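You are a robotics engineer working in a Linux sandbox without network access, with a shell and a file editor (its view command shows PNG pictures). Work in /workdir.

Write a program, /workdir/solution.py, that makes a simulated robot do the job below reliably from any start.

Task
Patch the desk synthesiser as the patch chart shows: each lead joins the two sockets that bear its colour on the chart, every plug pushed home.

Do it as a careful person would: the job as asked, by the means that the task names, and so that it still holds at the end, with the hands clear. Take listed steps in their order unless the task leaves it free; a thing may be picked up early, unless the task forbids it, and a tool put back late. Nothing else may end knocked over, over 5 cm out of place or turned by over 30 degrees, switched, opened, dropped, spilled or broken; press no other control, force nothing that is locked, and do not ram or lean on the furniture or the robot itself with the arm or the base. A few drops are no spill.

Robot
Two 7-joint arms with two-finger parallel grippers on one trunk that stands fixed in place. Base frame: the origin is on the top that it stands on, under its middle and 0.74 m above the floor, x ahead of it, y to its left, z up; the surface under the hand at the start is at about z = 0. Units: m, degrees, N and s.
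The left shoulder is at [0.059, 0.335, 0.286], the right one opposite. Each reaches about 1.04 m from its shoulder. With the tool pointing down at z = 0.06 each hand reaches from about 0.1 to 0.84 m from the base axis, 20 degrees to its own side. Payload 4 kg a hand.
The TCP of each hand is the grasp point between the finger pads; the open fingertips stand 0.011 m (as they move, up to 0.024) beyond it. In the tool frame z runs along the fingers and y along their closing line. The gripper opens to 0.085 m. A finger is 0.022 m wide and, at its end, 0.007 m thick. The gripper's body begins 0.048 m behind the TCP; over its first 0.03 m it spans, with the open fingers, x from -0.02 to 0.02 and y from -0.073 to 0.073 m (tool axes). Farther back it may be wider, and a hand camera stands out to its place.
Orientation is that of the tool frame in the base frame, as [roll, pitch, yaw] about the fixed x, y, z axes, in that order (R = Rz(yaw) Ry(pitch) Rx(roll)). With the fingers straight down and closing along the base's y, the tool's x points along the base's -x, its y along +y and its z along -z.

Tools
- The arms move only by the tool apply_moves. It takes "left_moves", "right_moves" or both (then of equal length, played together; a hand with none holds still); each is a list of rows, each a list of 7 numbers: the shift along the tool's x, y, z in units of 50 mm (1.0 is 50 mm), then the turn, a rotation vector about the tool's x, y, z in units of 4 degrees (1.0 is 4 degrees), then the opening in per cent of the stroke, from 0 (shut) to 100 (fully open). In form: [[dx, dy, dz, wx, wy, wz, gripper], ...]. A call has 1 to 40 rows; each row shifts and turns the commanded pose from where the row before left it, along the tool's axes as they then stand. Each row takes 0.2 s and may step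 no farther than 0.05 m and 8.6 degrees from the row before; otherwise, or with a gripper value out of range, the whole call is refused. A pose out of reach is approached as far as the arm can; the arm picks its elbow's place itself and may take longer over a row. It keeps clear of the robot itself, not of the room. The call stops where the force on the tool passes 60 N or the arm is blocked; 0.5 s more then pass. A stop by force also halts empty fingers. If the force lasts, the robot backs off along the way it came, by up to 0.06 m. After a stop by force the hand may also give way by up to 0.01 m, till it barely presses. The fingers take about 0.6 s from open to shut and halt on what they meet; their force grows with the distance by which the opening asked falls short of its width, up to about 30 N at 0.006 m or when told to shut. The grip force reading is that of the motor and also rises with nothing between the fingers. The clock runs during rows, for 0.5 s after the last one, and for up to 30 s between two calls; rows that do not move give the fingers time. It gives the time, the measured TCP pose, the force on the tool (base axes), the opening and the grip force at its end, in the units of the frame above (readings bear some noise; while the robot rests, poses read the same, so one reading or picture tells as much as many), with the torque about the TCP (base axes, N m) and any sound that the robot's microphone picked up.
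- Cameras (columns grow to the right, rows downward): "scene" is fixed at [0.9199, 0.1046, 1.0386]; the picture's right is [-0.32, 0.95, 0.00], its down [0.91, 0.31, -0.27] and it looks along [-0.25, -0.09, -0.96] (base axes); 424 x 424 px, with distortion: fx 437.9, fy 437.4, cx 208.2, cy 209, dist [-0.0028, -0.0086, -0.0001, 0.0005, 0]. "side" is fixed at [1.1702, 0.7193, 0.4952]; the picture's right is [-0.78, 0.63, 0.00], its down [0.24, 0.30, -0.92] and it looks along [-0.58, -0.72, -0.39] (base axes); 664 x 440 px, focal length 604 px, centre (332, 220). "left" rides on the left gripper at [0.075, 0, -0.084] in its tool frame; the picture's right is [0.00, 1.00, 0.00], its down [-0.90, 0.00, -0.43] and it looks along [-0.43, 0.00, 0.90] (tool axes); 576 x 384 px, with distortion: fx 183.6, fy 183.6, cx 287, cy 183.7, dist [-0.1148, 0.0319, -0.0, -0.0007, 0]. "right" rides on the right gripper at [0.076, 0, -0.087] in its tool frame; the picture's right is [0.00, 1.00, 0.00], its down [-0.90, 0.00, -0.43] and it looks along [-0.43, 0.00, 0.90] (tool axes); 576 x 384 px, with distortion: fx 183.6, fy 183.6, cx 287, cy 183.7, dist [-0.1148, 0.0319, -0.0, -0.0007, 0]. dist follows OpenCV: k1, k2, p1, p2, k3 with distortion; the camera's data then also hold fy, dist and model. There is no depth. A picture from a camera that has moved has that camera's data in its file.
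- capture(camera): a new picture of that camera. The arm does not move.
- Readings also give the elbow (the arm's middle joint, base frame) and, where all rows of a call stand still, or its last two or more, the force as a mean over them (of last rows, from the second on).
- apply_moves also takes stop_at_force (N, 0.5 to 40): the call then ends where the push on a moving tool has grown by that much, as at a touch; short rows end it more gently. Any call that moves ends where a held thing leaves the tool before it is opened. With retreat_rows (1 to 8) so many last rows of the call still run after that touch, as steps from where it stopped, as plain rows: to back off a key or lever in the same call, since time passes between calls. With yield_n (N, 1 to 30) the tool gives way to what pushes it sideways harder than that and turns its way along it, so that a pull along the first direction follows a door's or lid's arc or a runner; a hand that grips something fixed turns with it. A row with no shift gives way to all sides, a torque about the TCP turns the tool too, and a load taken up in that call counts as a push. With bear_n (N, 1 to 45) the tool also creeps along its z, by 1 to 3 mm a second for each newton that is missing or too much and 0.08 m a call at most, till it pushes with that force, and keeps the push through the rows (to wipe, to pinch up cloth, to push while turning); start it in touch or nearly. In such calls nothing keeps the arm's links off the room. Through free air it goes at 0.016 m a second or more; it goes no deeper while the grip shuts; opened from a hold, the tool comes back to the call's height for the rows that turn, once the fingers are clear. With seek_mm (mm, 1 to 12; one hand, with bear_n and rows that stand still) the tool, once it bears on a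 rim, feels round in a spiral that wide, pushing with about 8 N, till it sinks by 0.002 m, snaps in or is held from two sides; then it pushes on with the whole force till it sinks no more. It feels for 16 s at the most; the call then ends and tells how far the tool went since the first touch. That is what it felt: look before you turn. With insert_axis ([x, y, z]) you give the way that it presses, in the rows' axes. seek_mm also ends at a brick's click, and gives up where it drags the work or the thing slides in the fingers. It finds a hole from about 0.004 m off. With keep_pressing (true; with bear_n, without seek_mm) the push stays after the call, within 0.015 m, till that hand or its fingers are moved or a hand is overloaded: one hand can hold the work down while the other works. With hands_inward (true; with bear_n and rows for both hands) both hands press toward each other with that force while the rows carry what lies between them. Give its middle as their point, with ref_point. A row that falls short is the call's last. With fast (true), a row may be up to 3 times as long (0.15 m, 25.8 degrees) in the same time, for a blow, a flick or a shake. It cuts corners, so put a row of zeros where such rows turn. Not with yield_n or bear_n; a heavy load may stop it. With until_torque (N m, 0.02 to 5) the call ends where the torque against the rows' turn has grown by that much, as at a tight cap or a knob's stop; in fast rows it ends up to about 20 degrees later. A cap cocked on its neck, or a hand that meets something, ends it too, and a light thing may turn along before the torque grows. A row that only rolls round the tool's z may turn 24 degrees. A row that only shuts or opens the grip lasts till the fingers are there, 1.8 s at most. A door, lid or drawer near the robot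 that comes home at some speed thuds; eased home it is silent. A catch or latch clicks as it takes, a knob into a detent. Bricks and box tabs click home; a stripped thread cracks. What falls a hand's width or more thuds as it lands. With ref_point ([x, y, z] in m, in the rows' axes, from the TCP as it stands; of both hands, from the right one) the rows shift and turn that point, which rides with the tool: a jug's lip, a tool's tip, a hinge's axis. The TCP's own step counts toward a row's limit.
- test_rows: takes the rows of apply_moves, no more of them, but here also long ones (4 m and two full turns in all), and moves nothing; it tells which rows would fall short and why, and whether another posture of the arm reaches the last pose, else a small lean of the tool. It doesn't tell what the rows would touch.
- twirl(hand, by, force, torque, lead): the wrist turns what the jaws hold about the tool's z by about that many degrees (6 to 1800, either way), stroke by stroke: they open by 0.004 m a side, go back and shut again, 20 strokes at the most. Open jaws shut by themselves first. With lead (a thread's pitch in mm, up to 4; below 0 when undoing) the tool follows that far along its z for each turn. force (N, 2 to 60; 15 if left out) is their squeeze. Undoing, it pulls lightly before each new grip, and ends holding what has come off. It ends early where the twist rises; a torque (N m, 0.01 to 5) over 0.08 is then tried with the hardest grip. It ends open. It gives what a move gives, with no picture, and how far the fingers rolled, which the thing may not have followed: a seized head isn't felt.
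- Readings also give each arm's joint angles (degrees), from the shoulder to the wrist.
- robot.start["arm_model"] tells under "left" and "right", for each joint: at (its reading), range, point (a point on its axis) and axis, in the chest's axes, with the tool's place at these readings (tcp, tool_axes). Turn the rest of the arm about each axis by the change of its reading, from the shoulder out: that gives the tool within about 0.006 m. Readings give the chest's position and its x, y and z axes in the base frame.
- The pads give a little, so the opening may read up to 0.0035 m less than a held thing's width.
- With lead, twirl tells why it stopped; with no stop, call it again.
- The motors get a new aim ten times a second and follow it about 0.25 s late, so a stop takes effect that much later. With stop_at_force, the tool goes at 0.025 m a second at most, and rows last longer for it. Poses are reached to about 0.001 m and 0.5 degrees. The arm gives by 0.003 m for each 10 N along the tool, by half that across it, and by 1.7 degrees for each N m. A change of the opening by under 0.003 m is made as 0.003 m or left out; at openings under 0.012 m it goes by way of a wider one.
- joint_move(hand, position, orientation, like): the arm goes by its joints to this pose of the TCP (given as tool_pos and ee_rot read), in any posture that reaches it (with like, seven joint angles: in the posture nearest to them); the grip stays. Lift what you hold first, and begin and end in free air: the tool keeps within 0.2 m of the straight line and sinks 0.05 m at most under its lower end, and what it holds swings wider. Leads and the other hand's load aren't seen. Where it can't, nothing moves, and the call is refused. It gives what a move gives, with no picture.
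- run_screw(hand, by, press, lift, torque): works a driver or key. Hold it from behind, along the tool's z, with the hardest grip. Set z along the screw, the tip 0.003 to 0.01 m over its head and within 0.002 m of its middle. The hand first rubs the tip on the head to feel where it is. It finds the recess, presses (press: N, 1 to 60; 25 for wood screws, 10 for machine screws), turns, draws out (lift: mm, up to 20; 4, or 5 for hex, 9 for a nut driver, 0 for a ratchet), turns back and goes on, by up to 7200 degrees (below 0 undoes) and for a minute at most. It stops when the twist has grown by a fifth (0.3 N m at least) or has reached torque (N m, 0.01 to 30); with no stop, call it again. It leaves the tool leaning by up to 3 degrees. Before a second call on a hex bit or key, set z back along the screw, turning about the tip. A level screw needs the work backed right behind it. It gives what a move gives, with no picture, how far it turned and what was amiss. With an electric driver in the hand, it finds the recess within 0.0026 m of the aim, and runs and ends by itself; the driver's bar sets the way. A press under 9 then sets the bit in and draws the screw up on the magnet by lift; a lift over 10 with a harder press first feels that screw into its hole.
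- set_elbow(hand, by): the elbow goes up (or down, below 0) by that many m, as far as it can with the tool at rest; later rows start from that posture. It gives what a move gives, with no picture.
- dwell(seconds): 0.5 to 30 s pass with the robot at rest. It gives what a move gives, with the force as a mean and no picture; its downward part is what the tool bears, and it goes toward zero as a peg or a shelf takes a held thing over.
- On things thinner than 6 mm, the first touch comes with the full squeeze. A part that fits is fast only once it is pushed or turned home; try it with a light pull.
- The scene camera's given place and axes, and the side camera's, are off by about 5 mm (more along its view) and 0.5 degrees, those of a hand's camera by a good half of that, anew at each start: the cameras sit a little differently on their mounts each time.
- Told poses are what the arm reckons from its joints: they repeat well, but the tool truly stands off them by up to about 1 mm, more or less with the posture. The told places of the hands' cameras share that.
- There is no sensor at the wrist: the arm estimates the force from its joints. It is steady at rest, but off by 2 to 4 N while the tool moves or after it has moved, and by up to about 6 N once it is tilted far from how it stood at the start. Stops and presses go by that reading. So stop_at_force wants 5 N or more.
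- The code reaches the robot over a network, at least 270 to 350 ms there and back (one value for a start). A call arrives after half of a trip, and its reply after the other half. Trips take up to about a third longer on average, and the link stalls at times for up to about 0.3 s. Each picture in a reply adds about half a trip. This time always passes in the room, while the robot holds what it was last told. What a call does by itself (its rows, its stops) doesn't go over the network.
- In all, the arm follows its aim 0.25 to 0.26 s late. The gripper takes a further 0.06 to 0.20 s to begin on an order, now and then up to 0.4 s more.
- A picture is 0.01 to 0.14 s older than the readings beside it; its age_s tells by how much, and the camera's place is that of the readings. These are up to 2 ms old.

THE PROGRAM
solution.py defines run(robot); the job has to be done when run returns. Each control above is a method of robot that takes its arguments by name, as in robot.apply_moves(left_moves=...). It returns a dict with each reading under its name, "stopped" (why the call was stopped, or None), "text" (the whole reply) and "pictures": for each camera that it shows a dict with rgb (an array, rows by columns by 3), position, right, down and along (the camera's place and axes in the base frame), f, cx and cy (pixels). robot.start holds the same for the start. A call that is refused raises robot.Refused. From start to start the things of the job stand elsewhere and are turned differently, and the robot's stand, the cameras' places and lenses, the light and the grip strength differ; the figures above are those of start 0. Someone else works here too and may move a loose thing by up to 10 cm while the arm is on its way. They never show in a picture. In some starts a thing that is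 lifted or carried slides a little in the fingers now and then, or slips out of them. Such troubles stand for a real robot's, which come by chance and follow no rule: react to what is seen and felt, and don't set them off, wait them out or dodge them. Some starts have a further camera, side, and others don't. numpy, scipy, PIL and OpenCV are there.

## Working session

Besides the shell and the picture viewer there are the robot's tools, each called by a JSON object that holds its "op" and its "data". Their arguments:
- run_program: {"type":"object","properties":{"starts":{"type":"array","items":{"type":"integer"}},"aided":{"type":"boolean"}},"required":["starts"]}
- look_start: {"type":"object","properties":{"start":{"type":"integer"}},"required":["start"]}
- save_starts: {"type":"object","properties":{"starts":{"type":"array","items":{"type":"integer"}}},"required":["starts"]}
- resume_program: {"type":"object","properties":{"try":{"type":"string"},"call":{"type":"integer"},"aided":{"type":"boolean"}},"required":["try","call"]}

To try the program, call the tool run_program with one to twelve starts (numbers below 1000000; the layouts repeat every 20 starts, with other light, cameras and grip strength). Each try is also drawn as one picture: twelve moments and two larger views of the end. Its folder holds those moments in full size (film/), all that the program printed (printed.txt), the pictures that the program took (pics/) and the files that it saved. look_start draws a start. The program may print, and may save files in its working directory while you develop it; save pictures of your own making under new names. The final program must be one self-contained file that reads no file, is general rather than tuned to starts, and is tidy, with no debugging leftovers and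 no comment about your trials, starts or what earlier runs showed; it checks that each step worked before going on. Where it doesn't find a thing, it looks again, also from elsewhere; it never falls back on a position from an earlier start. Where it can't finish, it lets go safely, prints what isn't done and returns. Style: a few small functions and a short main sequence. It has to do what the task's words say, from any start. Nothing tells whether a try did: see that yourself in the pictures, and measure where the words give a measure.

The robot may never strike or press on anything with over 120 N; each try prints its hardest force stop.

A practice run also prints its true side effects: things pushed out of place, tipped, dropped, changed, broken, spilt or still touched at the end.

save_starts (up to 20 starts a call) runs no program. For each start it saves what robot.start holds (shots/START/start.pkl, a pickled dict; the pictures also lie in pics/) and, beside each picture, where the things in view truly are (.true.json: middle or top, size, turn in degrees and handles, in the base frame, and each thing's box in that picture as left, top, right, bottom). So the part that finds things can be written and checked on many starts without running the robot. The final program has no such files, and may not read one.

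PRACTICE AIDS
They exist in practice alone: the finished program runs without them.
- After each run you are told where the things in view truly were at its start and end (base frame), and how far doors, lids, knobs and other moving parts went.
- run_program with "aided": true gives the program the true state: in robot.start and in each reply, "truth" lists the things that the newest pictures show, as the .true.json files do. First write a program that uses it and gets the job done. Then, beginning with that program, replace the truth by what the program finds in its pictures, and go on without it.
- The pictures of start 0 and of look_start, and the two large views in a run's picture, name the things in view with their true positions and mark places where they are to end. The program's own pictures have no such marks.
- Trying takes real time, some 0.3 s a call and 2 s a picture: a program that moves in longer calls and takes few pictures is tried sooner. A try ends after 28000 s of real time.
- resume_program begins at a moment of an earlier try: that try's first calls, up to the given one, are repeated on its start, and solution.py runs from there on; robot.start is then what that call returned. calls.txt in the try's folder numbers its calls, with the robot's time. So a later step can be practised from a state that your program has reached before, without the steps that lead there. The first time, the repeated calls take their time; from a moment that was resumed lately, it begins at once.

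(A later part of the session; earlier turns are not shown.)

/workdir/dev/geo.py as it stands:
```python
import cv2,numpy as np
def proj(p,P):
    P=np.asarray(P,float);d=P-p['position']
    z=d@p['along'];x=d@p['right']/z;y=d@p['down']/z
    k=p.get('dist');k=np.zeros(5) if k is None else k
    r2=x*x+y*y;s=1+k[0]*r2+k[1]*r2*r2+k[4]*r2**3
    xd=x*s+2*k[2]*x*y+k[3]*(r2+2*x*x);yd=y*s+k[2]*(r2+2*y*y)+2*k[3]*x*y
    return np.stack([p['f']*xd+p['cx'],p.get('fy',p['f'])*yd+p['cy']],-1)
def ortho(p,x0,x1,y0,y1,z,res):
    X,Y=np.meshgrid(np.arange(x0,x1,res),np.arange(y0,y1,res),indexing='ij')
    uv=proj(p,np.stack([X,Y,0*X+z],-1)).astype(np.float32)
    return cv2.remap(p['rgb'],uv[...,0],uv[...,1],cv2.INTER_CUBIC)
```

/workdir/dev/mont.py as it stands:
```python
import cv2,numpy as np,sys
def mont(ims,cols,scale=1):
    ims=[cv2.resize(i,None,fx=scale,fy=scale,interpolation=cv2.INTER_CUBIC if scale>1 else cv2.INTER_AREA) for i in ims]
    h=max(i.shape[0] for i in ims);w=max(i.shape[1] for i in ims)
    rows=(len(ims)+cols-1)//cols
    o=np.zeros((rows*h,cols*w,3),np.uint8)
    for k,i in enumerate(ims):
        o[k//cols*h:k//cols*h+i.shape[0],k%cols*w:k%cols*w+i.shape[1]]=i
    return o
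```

View /workdir/view/ortho.png

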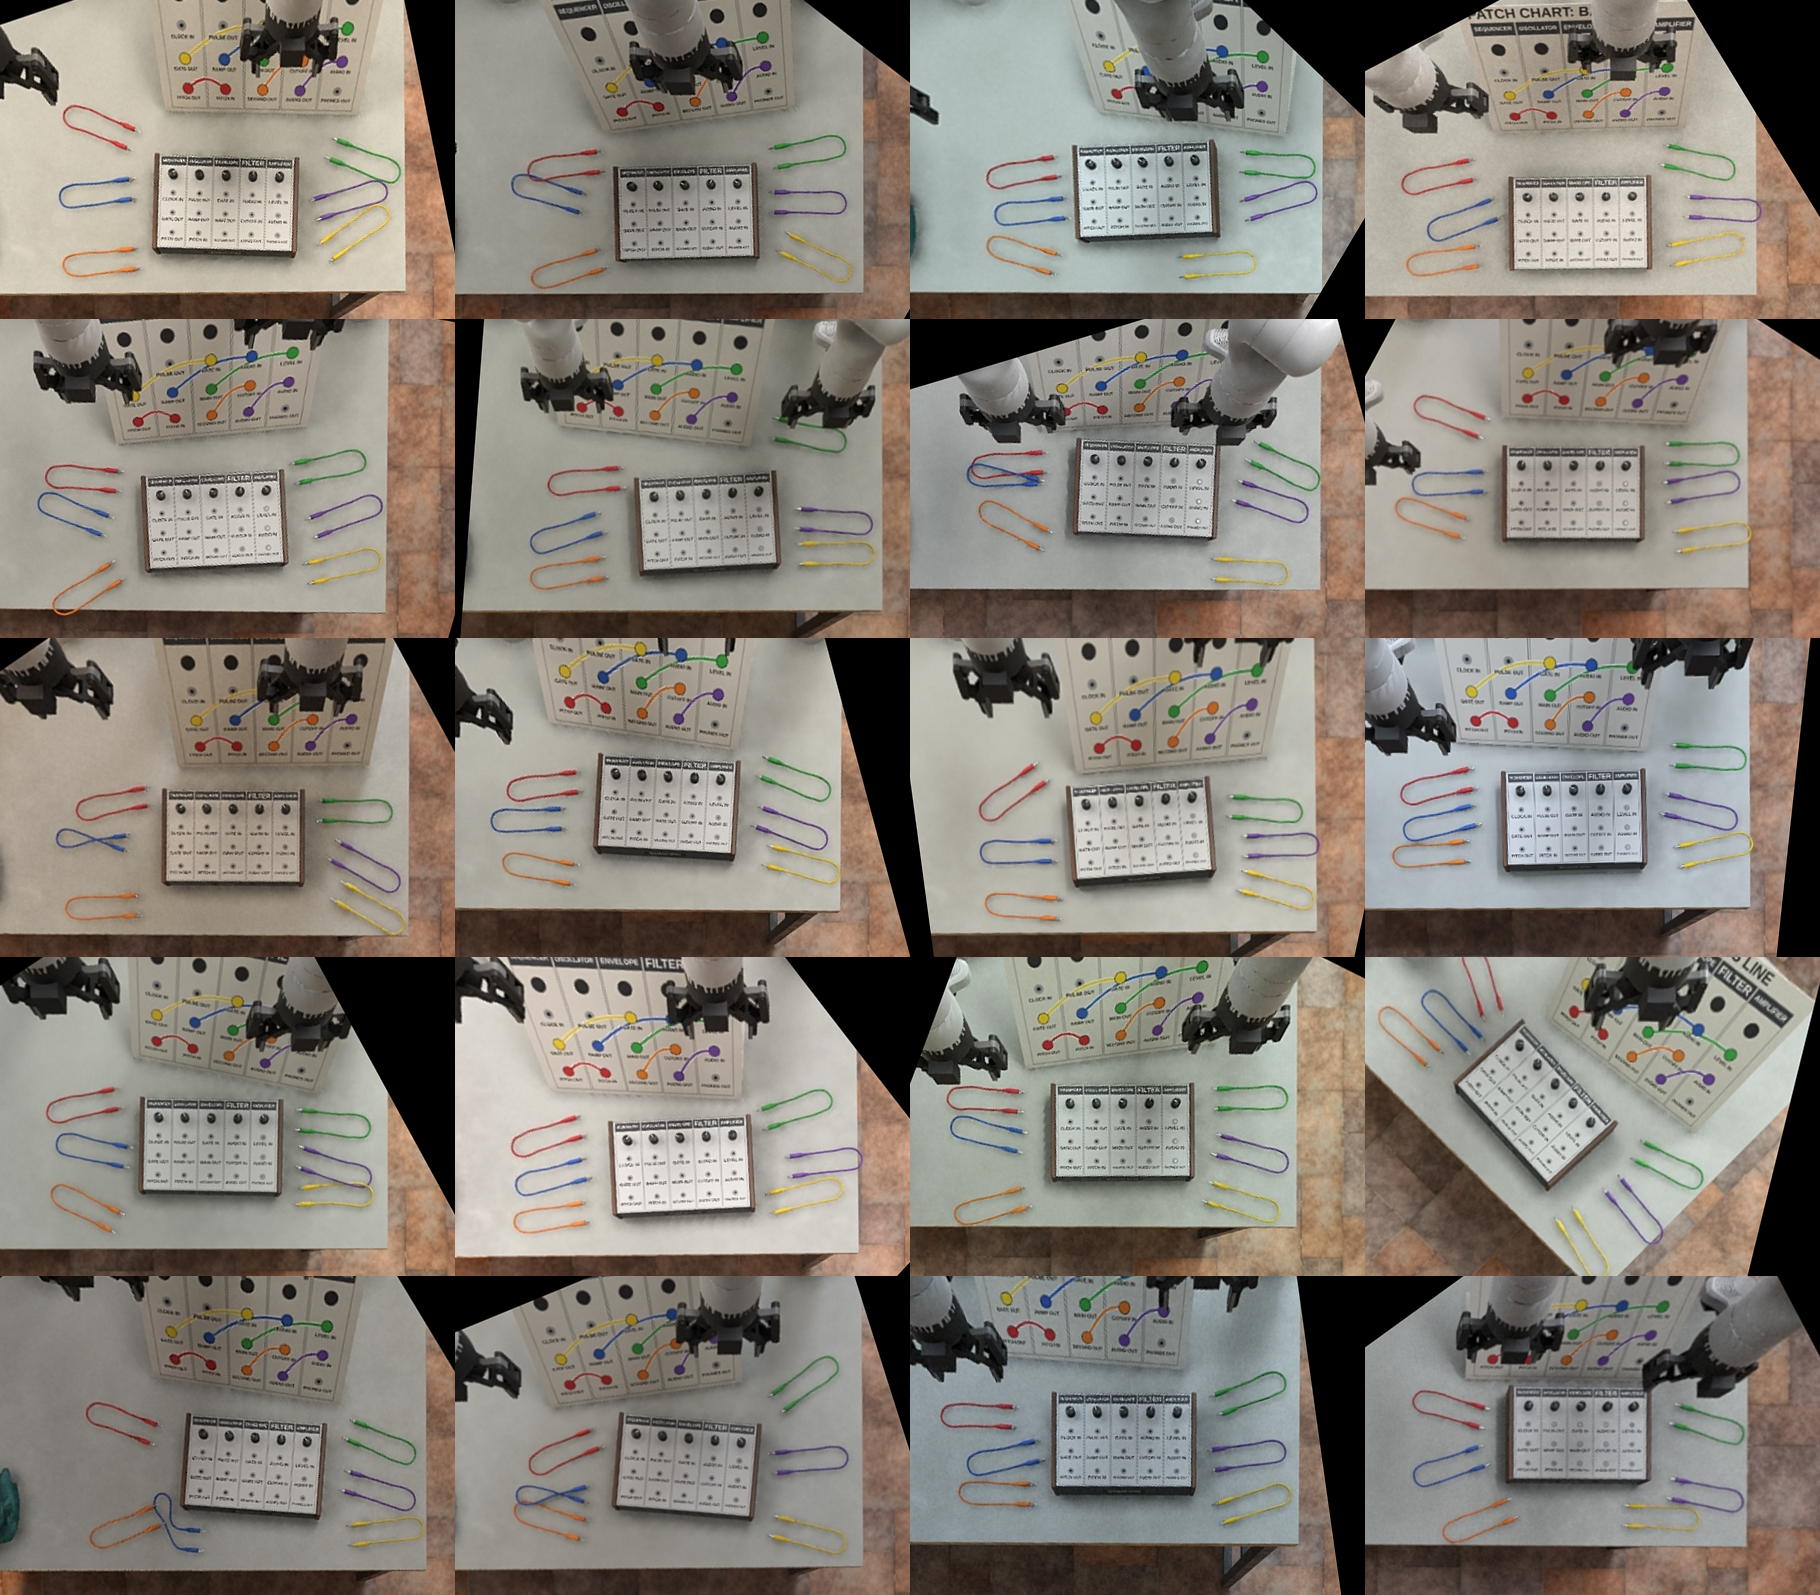

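```bash
cd /workdir; cat > dev/base.py <<'E'
import numpy as np, cv2, pickle, time
from scipy.spatial.transform import Rotation as Rot
UP=np.array([0,0,1.])
def unit(v): v=np.asarray(v,float); return v/np.linalg.norm(v)
class B:
    def __init__(s,robot):
        s.r=robot; s.last=robot.start; s.grip={h:100 if robot.start[h+'_gripper_width']>0.012 else 0 for h in('left','right')}; s.n=0; s.log=[]
    def pose(s,h):
        return np.array(s.last[h+'_tool_pos']),Rot.from_euler('xyz',s.last[h+'_ee_rot'],degrees=True).as_matrix()
    def rows(s,h,p,R,n):
        p0,R0=s.pose(h); w=Rot.from_matrix(R0.T@R).as_rotvec()/n; out=[]
        for k in range(n):
            Rk=R0@Rot.from_rotvec(w*k).as_matrix()
            out.append([*(Rk.T@(p-p0)/n/0.05),*(np.degrees(w)/4),s.grip[h]])
        return [[float(x) for x in r] for r in out]
    def move(s,step=0.04,turn=8,hold=0,kw={},**goals):
        n=1
        for h,(p,R) in goals.items():
            p0,R0=s.pose(h)
            n=max(n,int(np.ceil(np.linalg.norm(p-p0)/step)),int(np.ceil(np.degrees(Rot.from_matrix(R0.T@R).magnitude())/turn)))
        a={h+'_moves':s.rows(h,np.array(p,float),R,n)+[[0]*6+[s.grip[h]]]*hold for h,(p,R) in goals.items()}
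        t=time.time(); s.last=s.r.apply_moves(**a,**kw)
        for h,(p,R) in goals.items():
            p0,R0=s.pose(h)
            print('move',h,n,'err',np.round((p0-p)*1000,1),round(np.degrees(Rot.from_matrix(R0.T@R).magnitude()),2),'F',s.last[h+'_contact_force'],'w',s.last[h+'_gripper_width'],'q',s.last[h+'_joint angles'],s.last['stopped'],'clock',s.last['clock'],'real',round(time.time()-t,1),list(s.last.get('pictures',{})))
    def setgrip(s,h,g):
        s.grip[h]=g; s.last=s.r.apply_moves(**{h+'_moves':[[0]*6+[g]]})
        print('grip',h,g,s.last[h+'_gripper_width'],s.last[h+'_grasp_force'],s.last[h+'_contact_force'])
    def cap(s,c,tag=''):
        t=time.time(); r=s.r.capture(camera=c); p=dict(r['pictures'][c]); 
        p['state']={k:v for k,v in s.last.items() if k not in('pictures','text')}; p['truth']=r.get('truth'); p['cam']=c;p['tag']=tag
        s.log.append(p); print('cap',len(s.log)-1,c,tag,round(time.time()-t,1),list(r.keys()) if len(s.log)==1 else ''); pickle.dump(s.log,open('log.pkl','wb')); return p
def frame(z,x):
    z=unit(z); x=unit(np.asarray(x,float)-z*np.dot(x,z)); return np.stack([x,np.cross(z,x),z],1)
def tilt(deg,yaw=0):
    return (Rot.from_euler('z',yaw,degrees=True)*Rot.from_euler('y',deg,degrees=True)).as_matrix()@np.diag([-1.,1,-1])
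E
cat dev/base.py - > solution.py <<'E'
def run(robot):
    b=B(robot)
    print(robot.start['truth'])
    b.move(left=([0.5,0.42,0.32],tilt(0)),right=([0.62,-0.2,0.3],tilt(0)))
    print(b.last['text'])
    b.cap('scene');b.cap('side')
    b.move(right=([0.58,0.05,0.16],tilt(15)));b.cap('right')
    b.move(right=([0.58,0.0,0.12],tilt(0)));b.cap('right')
    b.move(right=([0.58,0.1,0.13],tilt(10,60)));b.cap('right')
    b.move(right=([0.58,-0.0,0.13],tilt(0,-40)));b.cap('right')
    b.move(right=([0.56,-0.16,0.10],tilt(0,0)));b.cap('right')
    b.move(right=([0.52,-0.16,0.08],tilt(-45,90)));b.cap('right')
    b.setgrip('right',0);b.cap('right');b.cap('side')
    b.setgrip('right',30);b.cap('right')
E
```

```text
(no output)
```

{"op": "run_program", "data": {"starts": [0], "aided": true}}

```text
start 0: the program ran to its end; ended at 26 s after 20 calls; force stops 0; side effects: none; picture: runs/002_start0/film.png
truly, at the start (base frame, m): red patch lead middle [0.371, -0.239, 0.002]; red plug middle [0.427, -0.167, 0.005], turned 165.0 degrees; red plug middle [0.386, -0.149, 0.005], turned 158.0 degrees; yellow patch lead middle [0.6, 0.36, 0.002]; yellow plug middle [0.668, 0.299, 0.005], turned -137.0 degrees; yellow plug middle [0.632, 0.274, 0.005], turned -142.0 degrees; blue patch lead middle [0.531, -0.249, 0.002]; blue plug middle [0.543, -0.158, 0.005], turned 1.0 degrees; blue plug middle [0.499, -0.164, 0.005], turned -170.0 degrees; green patch lead middle [0.473, 0.385, 0.002]; green plug middle [0.462, 0.295, 0.005], turned 162.0 degrees; green plug middle [0.42, 0.311, 0.005], turned -126.0 degrees; orange patch lead middle [0.681, -0.242, 0.002]; orange plug middle [0.694, -0.151, 0.005], turned -171.0 degrees; orange plug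 middle [0.651, -0.156, 0.005], turned -173.0 degrees; purple patch lead middle [0.537, 0.352, 0.002]
truly, at the end (base frame, m): red patch lead middle [0.371, -0.239, 0.002]; red plug middle [0.427, -0.167, 0.005], turned 165.0 degrees; red plug middle [0.386, -0.149, 0.005], turned 158.0 degrees; yellow patch lead middle [0.6, 0.36, 0.002]; yellow plug middle [0.668, 0.299, 0.005], turned -137.0 degrees; yellow plug middle [0.632, 0.274, 0.005], turned -142.0 degrees; blue patch lead middle [0.531, -0.249, 0.002]; blue plug middle [0.543, -0.158, 0.005], turned 1.0 degrees; blue plug middle [0.499, -0.164, 0.005], turned -170.0 degrees; green patch lead middle [0.473, 0.385, 0.002]; green plug middle [0.462, 0.295, 0.005], turned 162.0 degrees; green plug middle [0.42, 0.311, 0.005], turned -126.0 degrees; orange patch lead middle [0.681, -0.242, 0.002]; orange plug middle [0.694, -0.151, 0.005], turned -171.0 degrees; orange plug middle [0.651, -0.156, 0.005], turned -173.0 degrees; purple patch lead middle [0.537, 0.352, 0.002]
, 0.01]}, {'name': 'purple patch lead', 'centre': [0.537, 0.352, 0.002], 'corners': [[0.577, 0.295, 0.005], [0.537, 0.407, 0.002], [0.507, 0.396, 0.002], [0.535, 0.282, 0.005]], 'top_z': 0.005}]
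move left 7 err [ 0.5 -0.9 -0.4] 0.0 F [-0.2, -0.2, 1.1] w 0.0852 q [-40.6, 25.5, -45.8, 79.3, 18.2, 82.6, 175.3] None clock 2.9 real 1.8 []
move right 7 err [-0.9  0.6  0.3] 0.1 F [1.0, 0.1, 2.6] w 0.0852 q [-7.9, 48.1, -58.7, 51.8, 39.7, 96.3, 145.4] None clock 2.9 real 1.8 []
clock: 2.9
left_tool_pos: [0.5005, 0.4191, 0.3196]
left_ee_rot: [-180.0, 0.0, 180.0]
left_contact_force: [-0.2, -0.2, 1.1]
left_ft_torque: [0.01, -0.01, -0.11]
left_gripper_width: 0.0852
left_grasp_force: 0.0
left_joint angles: [-40.6, 25.5, -45.8, 79.3, 18.2, 82.6, 175.3]
left_elbow: [0.1901, 0.4511, 0.6679]
right_tool_pos: [0.6191, -0.1994, 0.3003]
right_ee_rot: [180.0, 0.0, 179.9]
right_contact_force: [1.0, 0.1, 2.6]
right_ft_torque: [0.11, 0.17, 0.04]
right_gripper_width: 0.0852
right_grasp_force: 0.1
right_joint angles: [-7.9, 48.1, -58.7, 51.8, 39.7, 96.3, 145.4]
right_elbow: [0.365, -0.3813, 0.571]
left joints allow a turn about the tool's z of: [40.0, -360.0]
right joints allow a turn about the tool's z of: [350.0, -30.0]
chest position: [-0.0002, 0.0, 0.2858]
chest axes: [[1.0, 0.0, 0.0], [0.0, 1.0, 0.0], [0.0, 0.0, 1.0]]
cap 0 scene  0.6 ['stopped', 'text', 'taken', 'truth', 'pictures']
cap 1 side  0.6 
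move right 8 err [-0.3  0.1 -0.1] 0.16 F [-0.4, -0.7, 1.3] w 0.0852 q [29.1, 74.2, -49.7, 10.3, 38.3, 110.9, 140.3] None clock 6.3 real 1.5 []
cap 2 right  0.7 
move right 2 err [ 1.5  0.2 -0.4] 0.1 F [1.0, 0.7, 1.1] w 0.0852 q [12.1, 60.8, -52.4, 60.5, 45.1, 77.0, 122.9] None clock 8.7 real 1.2 []
cap 3 right  0.8 
move right 8 err [ -0.8 -21.6  -2.5] 12.87 F [-0.3, 1.8, 0.1] w 0.0852 q [29.9, 74.8, -66.8, 24.1, 63.0, 102.7, 175.2] None clock 11.6 real 1.5 []
cap 4 right  0.6 
move right 11 err [0.4 0.2 0.7] 0.14 F [0.8, 1.4, 1.3] w 0.0852 q [10.0, 63.7, -62.5, 59.8, 53.5, 82.3, 79.5] None clock 15.2 real 1.9 []
cap 5 right  0.8 
move right 5 err [-0.4  0.2 -0.2] 0.25 F [-0.8, 0.6, 0.8] w 0.0852 q [-14.6, 63.7, -72.0, 84.7, 61.3, 76.3, 117.8] None clock 17.6 real 1.3 []
cap 6 right  0.6 
move right 13 err [12.5  0.1  5.7] 27.8 F [-0.2, 2.0, 3.0] w 0.0852 q [-39.4, 94.8, -103.9, 107.5, 85.3, 71.3, 175.6] None clock 21.3 real 2.2 []
cap 7 right  0.8 
grip right 0 0.0 23.2 [-0.2, 2.1, 2.9]
cap 8 right  0.7 
cap 9 side  0.7 
grip right 30 0.026 0.0 [-0.1, 2.0, 2.8]
cap 10 right  0.6
```

```bash
cd /workdir; ls -R runs/002_start0 | head -60; cat runs/002_start0/calls.txt | head -8; python3 -c "
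import sys;sys.path.insert(0,'dev')
from mont import *
import pickle
L=pickle.load(open('runs/002_start0/log.pkl','rb'))
cv2.imwrite('view/a.png',mont([L[i]['rgb'][...,::-1] for i in (2,3,6,8)],2,1.6))
cv2.imwrite('view/b.png',mont([L[1]['rgb'][:200,150:550,::-1],L[9]['rgb'][20:220,150:550,::-1]],1,3))
"
```

```text
runs/002_start0:
calls.txt
film
film.png
log.pkl
pics
printed.txt
solution.py

runs/002_start0/film:
00_0s.png
01_0s.png
02_3s.png
03_3s.png
04_9s.png
05_9s.png
06_15s.png
07_15s.png
08_21s.png
09_21s.png
10_26s.png
11_26s.png

runs/002_start0/pics:
000_left.json
000_left.png
000_right.json
000_right.png
000_scene.json
000_scene.png
000_side.json
000_side.png
002_scene.json
002_scene.png
003_side.json
003_side.png
005_right.json
005_right.png
008_right.json
008_right.png
010_right.json
010_right.png
013_right.json
013_right.png
015_right.json
015_right.png
018_right.json
018_right.png
020_right.json
020_right.png
021_side.json
021_side.png
023_right.json
023_right.png
1 2.9 s apply_moves
2 3.2 s capture
3 3.7 s capture
4 6.3 s apply_moves
5 6.7 s capture
6 8.7 s apply_moves
7 9.0 s capture
8 11.6 s apply_moves
```

View /workdir/view/a.png

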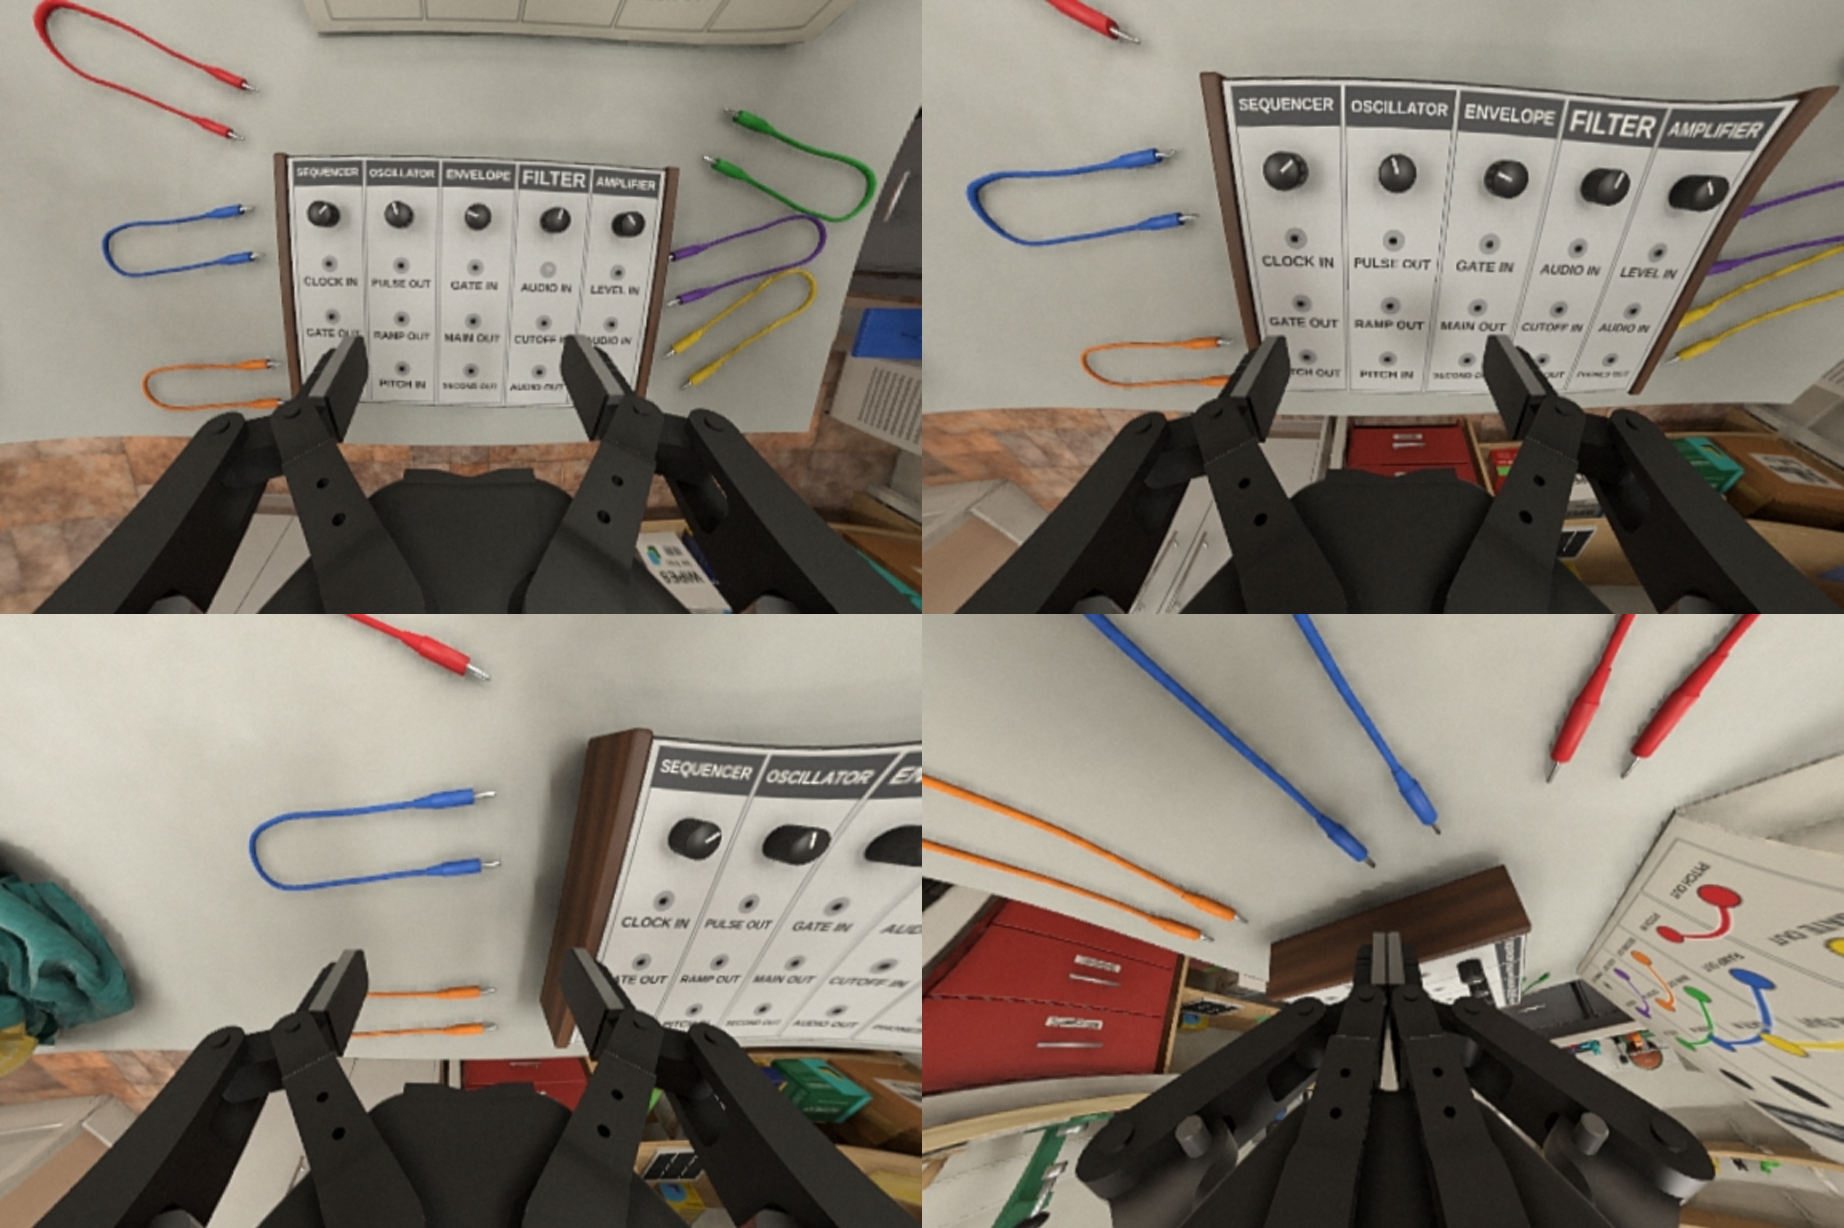

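View /workdir/view/b.png

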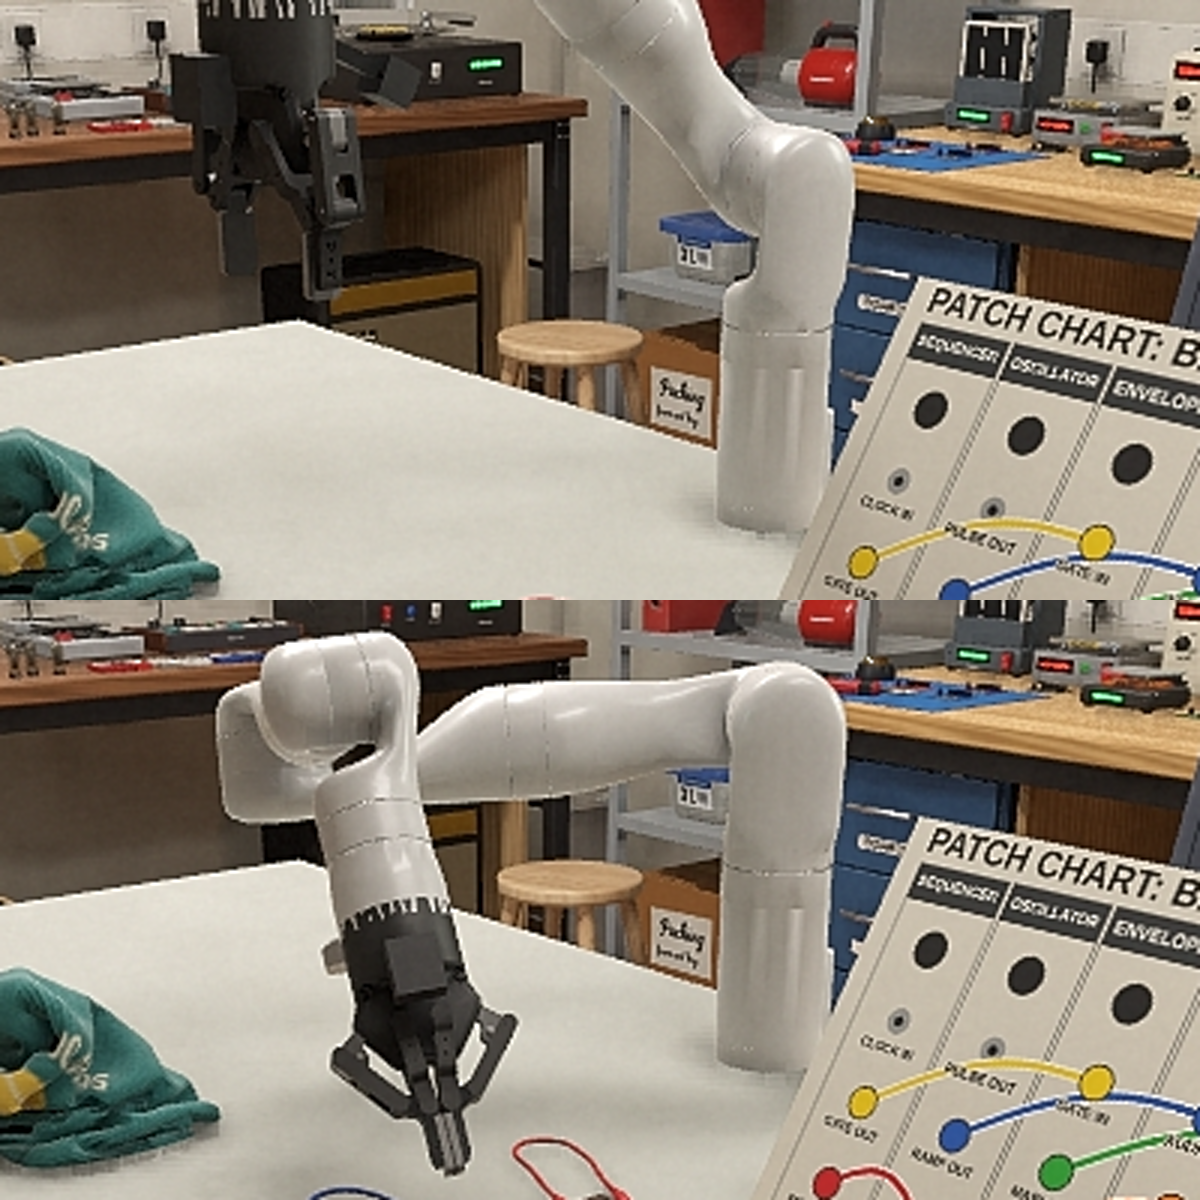

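```bash
cd /workdir; cat dev/base.py - > solution.py <<'E'
def run(robot):
    b=B(robot)
    b.move(left=([0.5,0.42,0.32],tilt(0)),right=([0.543,-0.2,0.2],tilt(0,-90)))
    b.grip['right']=35
    a=np.array([0,1,0.]); al=np.radians(45)
    R=frame(np.cos(al)*a-np.sin(al)*UP,a)
    g=np.array([0.5432,-0.157,0.005])
    # lowest pad corner 1 mm over the table
    corner=g-UP*0.004
    tcp=corner-R@np.array([-0.011,0,0.024])
    b.move(right=(tcp+UP*0.03,R));b.cap('right')
    b.move(right=(tcp,R),step=0.01,hold=2);b.cap('right')
    b.setgrip('right',0);b.cap('right')
    b.move(right=(tcp+UP*0.08,R),step=0.02);b.cap('right');b.cap('side')
    b.move(right=(tcp+UP*0.2,R),step=0.02);b.cap('right');b.cap('side')
    b.move(right=(tcp+UP*0.3,R),step=0.02);b.cap('right');b.cap('side')
    b.move(right=([0.6,-0.05,0.36],R),step=0.02);b.cap('side');b.cap('side');b.cap('side')
    R2=frame([0,1,0],UP)
    b.move(right=([0.6,-0.05,0.36],R2),step=0.02);b.cap('side')
    R3=frame([0,0,-1],[0,1,0])
    b.move(right=([0.6,-0.1,0.32],R3),step=0.02);b.cap('side')
    R4=frame([0,-0.707,-0.707],[0,1,0])
    b.move(right=([0.55,-0.2,0.32],R4),step=0.02);b.cap('side');b.cap('right')
    print(b.last['truth'])
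E
cat > dev/meas.py <<'E'
import sys;sys.path.insert(0,'dev')
from mont import *
from geo import *
import pickle
L=pickle.load(open('runs/002_start0/log.pkl','rb'))
ims=[]
for i in (2,3,4,5):
    ims.append(ortho(L[i],0.42,0.66,-0.13,0.23,0.040,0.0004)[...,::-1])
cv2.imwrite('view/a.png',mont(ims,2))
E
python3 dev/meas.py
```

```text
(no output)
```

{"op": "run_program", "data": {"starts": [0], "aided": true}}

```text
start 0: the program ran to its end; ended at 32 s after 27 calls; force stops 0; side effects: patch blue a is still touched; picture: runs/003_start0/film.png
truly, at the start (base frame, m): red patch lead middle [0.371, -0.239, 0.002]; red plug middle [0.427, -0.167, 0.005], turned 165.0 degrees; red plug middle [0.386, -0.149, 0.005], turned 158.0 degrees; yellow patch lead middle [0.6, 0.36, 0.002]; yellow plug middle [0.668, 0.299, 0.005], turned -137.0 degrees; yellow plug middle [0.632, 0.274, 0.005], turned -142.0 degrees; blue patch lead middle [0.531, -0.249, 0.002]; blue plug middle [0.543, -0.158, 0.005], turned 1.0 degrees; blue plug middle [0.499, -0.164, 0.005], turned -170.0 degrees; green patch lead middle [0.473, 0.385, 0.002]; green plug middle [0.462, 0.295, 0.005], turned 162.0 degrees; green plug middle [0.42, 0.311, 0.005], turned -126.0 degrees; orange patch lead middle [0.681, -0.242, 0.002]; orange plug middle [0.694, -0.151, 0.005], turned -171.0 degrees; orange plug middle [0.651, -0.156, 0.005], turned -173.0 degrees; purple patch lead middle [0.537, 0.352, 0.002]
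truly, at the end (base frame, m): red patch lead middle [0.371, -0.239, 0.002]; red plug middle [0.427, -0.167, 0.005], turned 165.0 degrees; red plug middle [0.386, -0.149, 0.005], turned 158.0 degrees; yellow patch lead middle [0.6, 0.36, 0.002]; yellow plug middle [0.668, 0.299, 0.005], turned -137.0 degrees; yellow plug middle [0.632, 0.274, 0.005], turned -142.0 degrees; blue patch lead middle [0.558, -0.268, 0.265]; blue plug middle [0.549, -0.222, 0.312], turned -89.0 degrees; blue plug middle [0.543, -0.262, 0.12], turned 44.0 degrees; green patch lead middle [0.473, 0.385, 0.002]; green plug middle [0.462, 0.295, 0.005], turned 162.0 degrees; green plug middle [0.42, 0.311, 0.005], turned -126.0 degrees; orange patch lead middle [0.681, -0.242, 0.002]; orange plug middle [0.694, -0.151, 0.005], turned -171.0 degrees; orange plug middle [0.651, -0.156, 0.005], turned -173.0 degrees; purple patch lead middle [0.537, 0.352, 0.002]
name': 'red patch lead', 'centre': [0.371, -0.239, 0.002], 'corners': [[0.417, -0.188, 0.005], [0.377, -0.17, 0.005], [0.339, -0.279, 0.002], [0.369, -0.292, 0.002]], 'top_z': 0.005}, {'name': 'red plug', 'centre': [0.427, -0.167, 0.005], 'size': [0.01, 0.01, 0.05], 'yaw': 165.0, 'tilt': 90, 'foot_top_z': [0.0, 0.01]}, {'name': 'red plug', 'centre': [0.386, -0.149, 0.005], 'size': [0.01, 0.01, 0.05], 'yaw': 158.0, 'tilt': 90, 'foot_top_z': [0.0, 0.01]}, {'name': 'yellow patch lead', 'centre': [0.6, 0.36, 0.002], 'corners': [[0.655, 0.318, 0.005], [0.583, 0.413, 0.002], [0.558, 0.392, 0.002], [0.619, 0.293, 0.005]], 'top_z': 0.005}, {'name': 'yellow plug', 'centre': [0.668, 0.299, 0.005], 'size': [0.01, 0.01, 0.05], 'yaw': -137.0, 'tilt': 90, 'foot_top_z': [0.0, 0.01]}, {'name': 'yellow plug', 'centre': [0.632, 0.274, 0.005], 'size': [0.01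, 0.01, 0.05], 'yaw': -142.0, 'tilt': 90, 'foot_top_z': [0.0, 0.01]}, {'name': 'blue patch lead', 'centre': [0.564, -0.262, 0.265], 'corners': [[0.577, -0.286, 0.269], [0.551, -0.222, 0.335], [0.551, -0.222, 0.335], [0.577, -0.286, 0.265]], 'top_z': 0.355}, {'name': 'blue plug', 'centre': [0.55, -0.222, 0.312], 'size': [0.01, 0.01, 0.05], 'yaw': -89.0, 'tilt': 3, 'foot_top_z': [0.287, 0.337]}, {'name': 'blue plug', 'centre': [0.56, -0.238, 0.123], 'size': [0.01, 0.01, 0.05], 'yaw': 41.0, 'tilt': 16, 'foot_top_z': [0.098, 0.149]}, {'name': 'green patch lead', 'centre': [0.473, 0.385, 0.002], 'corners': [[0.507, 0.424, 0.002], [0.473, 0.435, 0.002], [0.429, 0.332, 0.005], [0.47, 0.316, 0.005]], 'top_z': 0.005}, {'name': 'green plug', 'centre': [0.462, 0.295, 0.005], 'size': [0.01, 0.01, 0.05], 'yaw': 162.0, 'tilt': 90, 'foot_top_z': [0.0, 0.01]}, {'name': 'green plug', 'centre': [0.42, 0.311, 0.005], 'size': [0.01, 0.01, 0.05], 'yaw': -126.0, 'tilt': 90, 'foot_top_z': [0.0, 0.01]}, {'name': 'orange patch lead', 'centre': [0.681, -0.242, 0.002], 'corners': [[0.7, -0.289, 0.002], [0.697, -0.174, 0.005], [0.653, -0.179, 0.005], [0.671, -0.294, 0.002]], 'top_z': 0.005}, {'name': 'orange plug', 'centre': [0.694, -0.151, 0.005], 'size': [0.01, 0.01, 0.05], 'yaw': -171.0, 'tilt': 90, 'foot_top_z': [0.0, 0.01]}, {'name': 'orange plug', 'centre': [0.651, -0.156, 0.005], 'size': [0.01, 0.01, 0.05], 'yaw': -173.0, 'tilt': 90, 'foot_top_z': [0.0, 0.01]}, {'name': 'purple patch lead', 'centre': [0.537, 0.352, 0.002], 'corners': [[0.577, 0.295, 0.005], [0.537, 0.407, 0.002], [0.507, 0.396, 0.002], [0.535, 0.282, 0.005]], 'top_z': 0.005}]
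```

View /workdir/view/a.png

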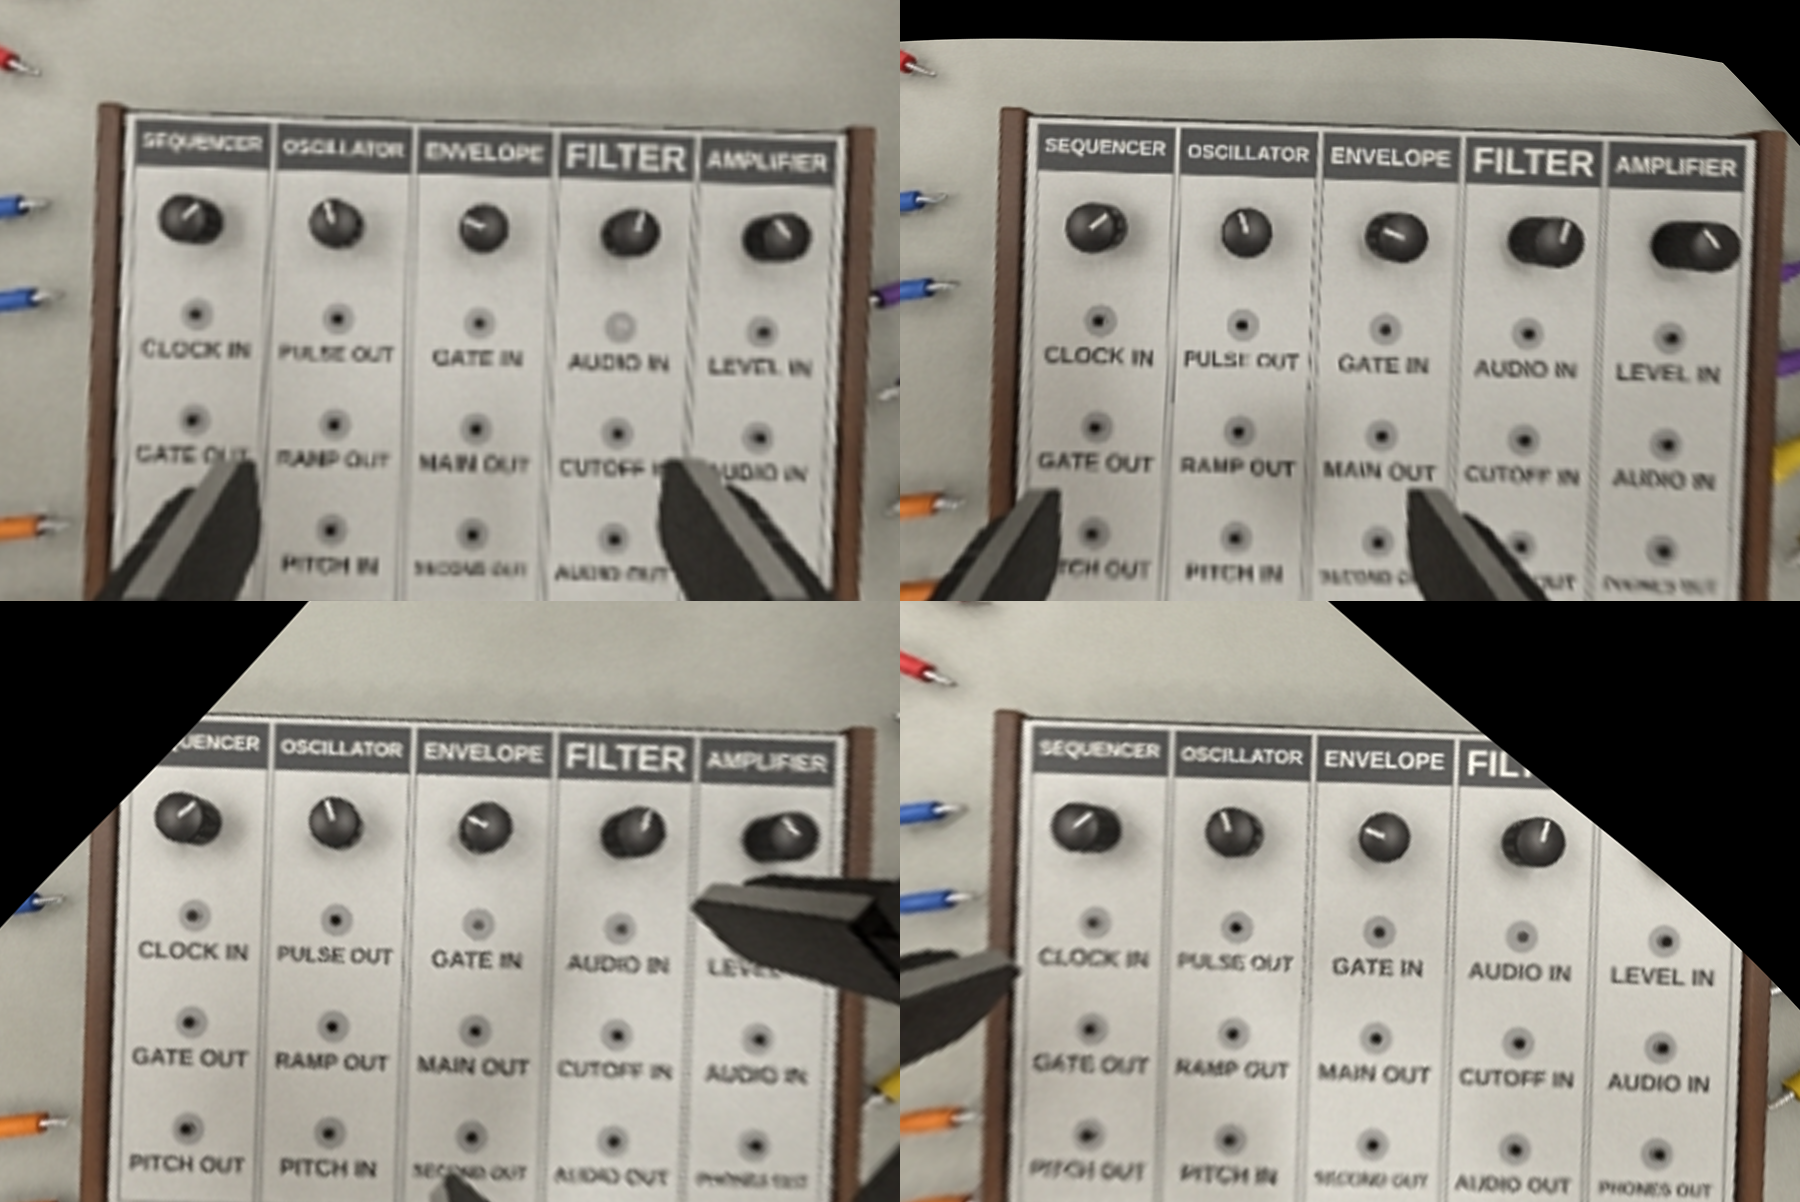

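```bash
cd /workdir; grep -v "^\[{" runs/003_start0/printed.txt | cut -c1-200 | grep -v ^cap; python3 -c "
import sys;sys.path.insert(0,'dev')
from mont import *
import pickle
L=pickle.load(open('runs/003_start0/log.pkl','rb'))
for i,p in enumerate(L):
    print(i,p['cam'],[(t['centre'],t['tilt']) for t in p['truth'] if t['name']=='blue plug'])
cv2.imwrite('view/a.png',mont([L[i]['rgb'][100:330,150:430,::-1] for i in (0,1,2,3,5,16)],3,2))
cv2.imwrite('view/b.png',mont([L[i]['rgb'][0:260,150:450,::-1] for i in (4,6,8,9,10,12,13,14,15)],3,1.7))
"
```

```text
move left 12 err [-0.7  0.5  0.4] 0.1 F [-0.1, 0.1, -0.6] w 0.0852 q [-41.3, 25.5, -46.4, 79.4, 18.2, 82.7, 175.5] None clock 3.1 real 2.1 []
move right 12 err [-0.5  0.9 -0.9] 0.17 F [0.5, 1.1, 1.1] w 0.0852 q [-7.2, 36.6, -37.8, 83.7, 23.3, 67.8, 56.0] None clock 3.1 real 2.1 []
move right 6 err [ 0.9 -0.4  0.5] 0.27 F [-0.5, 1.0, 2.0] w 0.0292 q [-38.2, 68.8, -56.6, 96.8, 10.7, 35.7, 87.3] None clock 5.1 real 1.3 []
move right 4 err [-0.4  0.3 -0.1] 0.31 F [-0.4, 0.1, 3.8] w 0.0292 q [-37.4, 71.5, -54.6, 97.2, 12.1, 32.6, 88.1] None clock 7.7 real 1.3 []
grip right 0 0.0096 29.7 [-0.4, 0.0, 4.0]
move right 4 err [ 0.2 -0.3  0.3] 0.22 F [0.9, -0.8, 1.9] w 0.0096 q [-39.4, 63.7, -59.5, 96.6, 8.6, 39.9, 84.9] None clock 11.5 real 2.4 []
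move right 6 err [-0.4 -0.2  0.6] 0.14 F [0.8, 1.3, 1.9] w 0.0096 q [-42.0, 52.6, -66.4, 91.8, 2.9, 51.9, 79.8] None clock 14.5 real 3.2 []
move right 5 err [-0.8  0.3 -0. ] 0.18 F [0.0, 0.0, 1.9] w 0.0096 q [-42.7, 45.1, -70.4, 82.9, -1.2, 64.0, 75.4] None clock 17.3 real 2.8 []
move right 7 err [ 0.1  0.  -0.4] 0.18 F [0.5, 1.4, 2.3] w 0.0096 q [-20.9, 46.9, -63.6, 65.4, 1.1, 66.4, 65.3] None clock 20.4 real 3.9 []
move right 6 err [ 0.  -0.4  1.7] 0.41 F [1.3, 4.0, 2.3] w 0.0096 q [-36.9, 80.3, -87.1, 83.6, -12.4, 43.8, 92.8] None clock 24.0 real 3.4 []
move right 12 err [ 0.2  0.5 -0.2] 0.36 F [0.0, 0.7, 1.7] w 0.0096 q [9.3, 45.3, -41.0, 44.1, 28.4, 97.6, 53.3] None clock 27.8 real 6.2 []
move right 6 err [-0.1 -0.8 -0.3] 0.22 F [0.7, 2.3, 0.4] w 0.0096 q [25.9, 45.7, -22.4, 54.8, 49.2, 113.0, 50.4] None clock 30.4 real 3.7 []
0 right [([0.543, -0.158, 0.005], 90), ([0.499, -0.164, 0.005], 90)]
1 right [([0.543, -0.158, 0.005], 90), ([0.499, -0.164, 0.005], 90)]
2 right [([0.543, -0.158, 0.005], 90), ([0.499, -0.164, 0.005], 90)]
3 right [([0.543, -0.159, 0.085], 90), ([0.496, -0.163, 0.006], 82)]
4 side [([0.543, -0.158, 0.085], 90), ([0.496, -0.163, 0.006], 82)]
5 right [([0.543, -0.158, 0.206], 90), ([0.498, -0.163, 0.017], 50)]
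6 side [([0.543, -0.158, 0.206], 90), ([0.498, -0.163, 0.017], 50)]
7 right [([0.543, -0.158, 0.305], 90), ([0.548, -0.273, 0.059], 7)]
8 side [([0.543, -0.158, 0.305], 90), ([0.542, -0.259, 0.056], 4)]
9 side [([0.6, -0.042, 0.339], 90), ([0.609, -0.075, 0.087], 16)]
10 side [([0.6, -0.042, 0.339], 90), ([0.601, -0.093, 0.086], 11)]
11 side [([0.6, -0.042, 0.339], 90), ([0.596, -0.103, 0.086], 8)]
12 side [([0.6, -0.029, 0.351], 135), ([0.589, -0.095, 0.064], 8)]
13 side [([0.6, -0.109, 0.299], 45), ([0.588, -0.171, 0.086], 9)]
14 side [([0.549, -0.222, 0.312], 3), ([0.552, -0.249, 0.123], 12)]
15 right [([0.549, -0.222, 0.312], 3), ([0.545, -0.259, 0.121], 9)]Traceback (most recent call last):
  File "<string>", line 8, in <module>
    cv2.imwrite('view/a.png',mont([L[i]['rgb'][100:330,150:430,::-1] for i in (0,1,2,3,5,16)],3,2))
                                   ~^^^
IndexError: list index out of range
```

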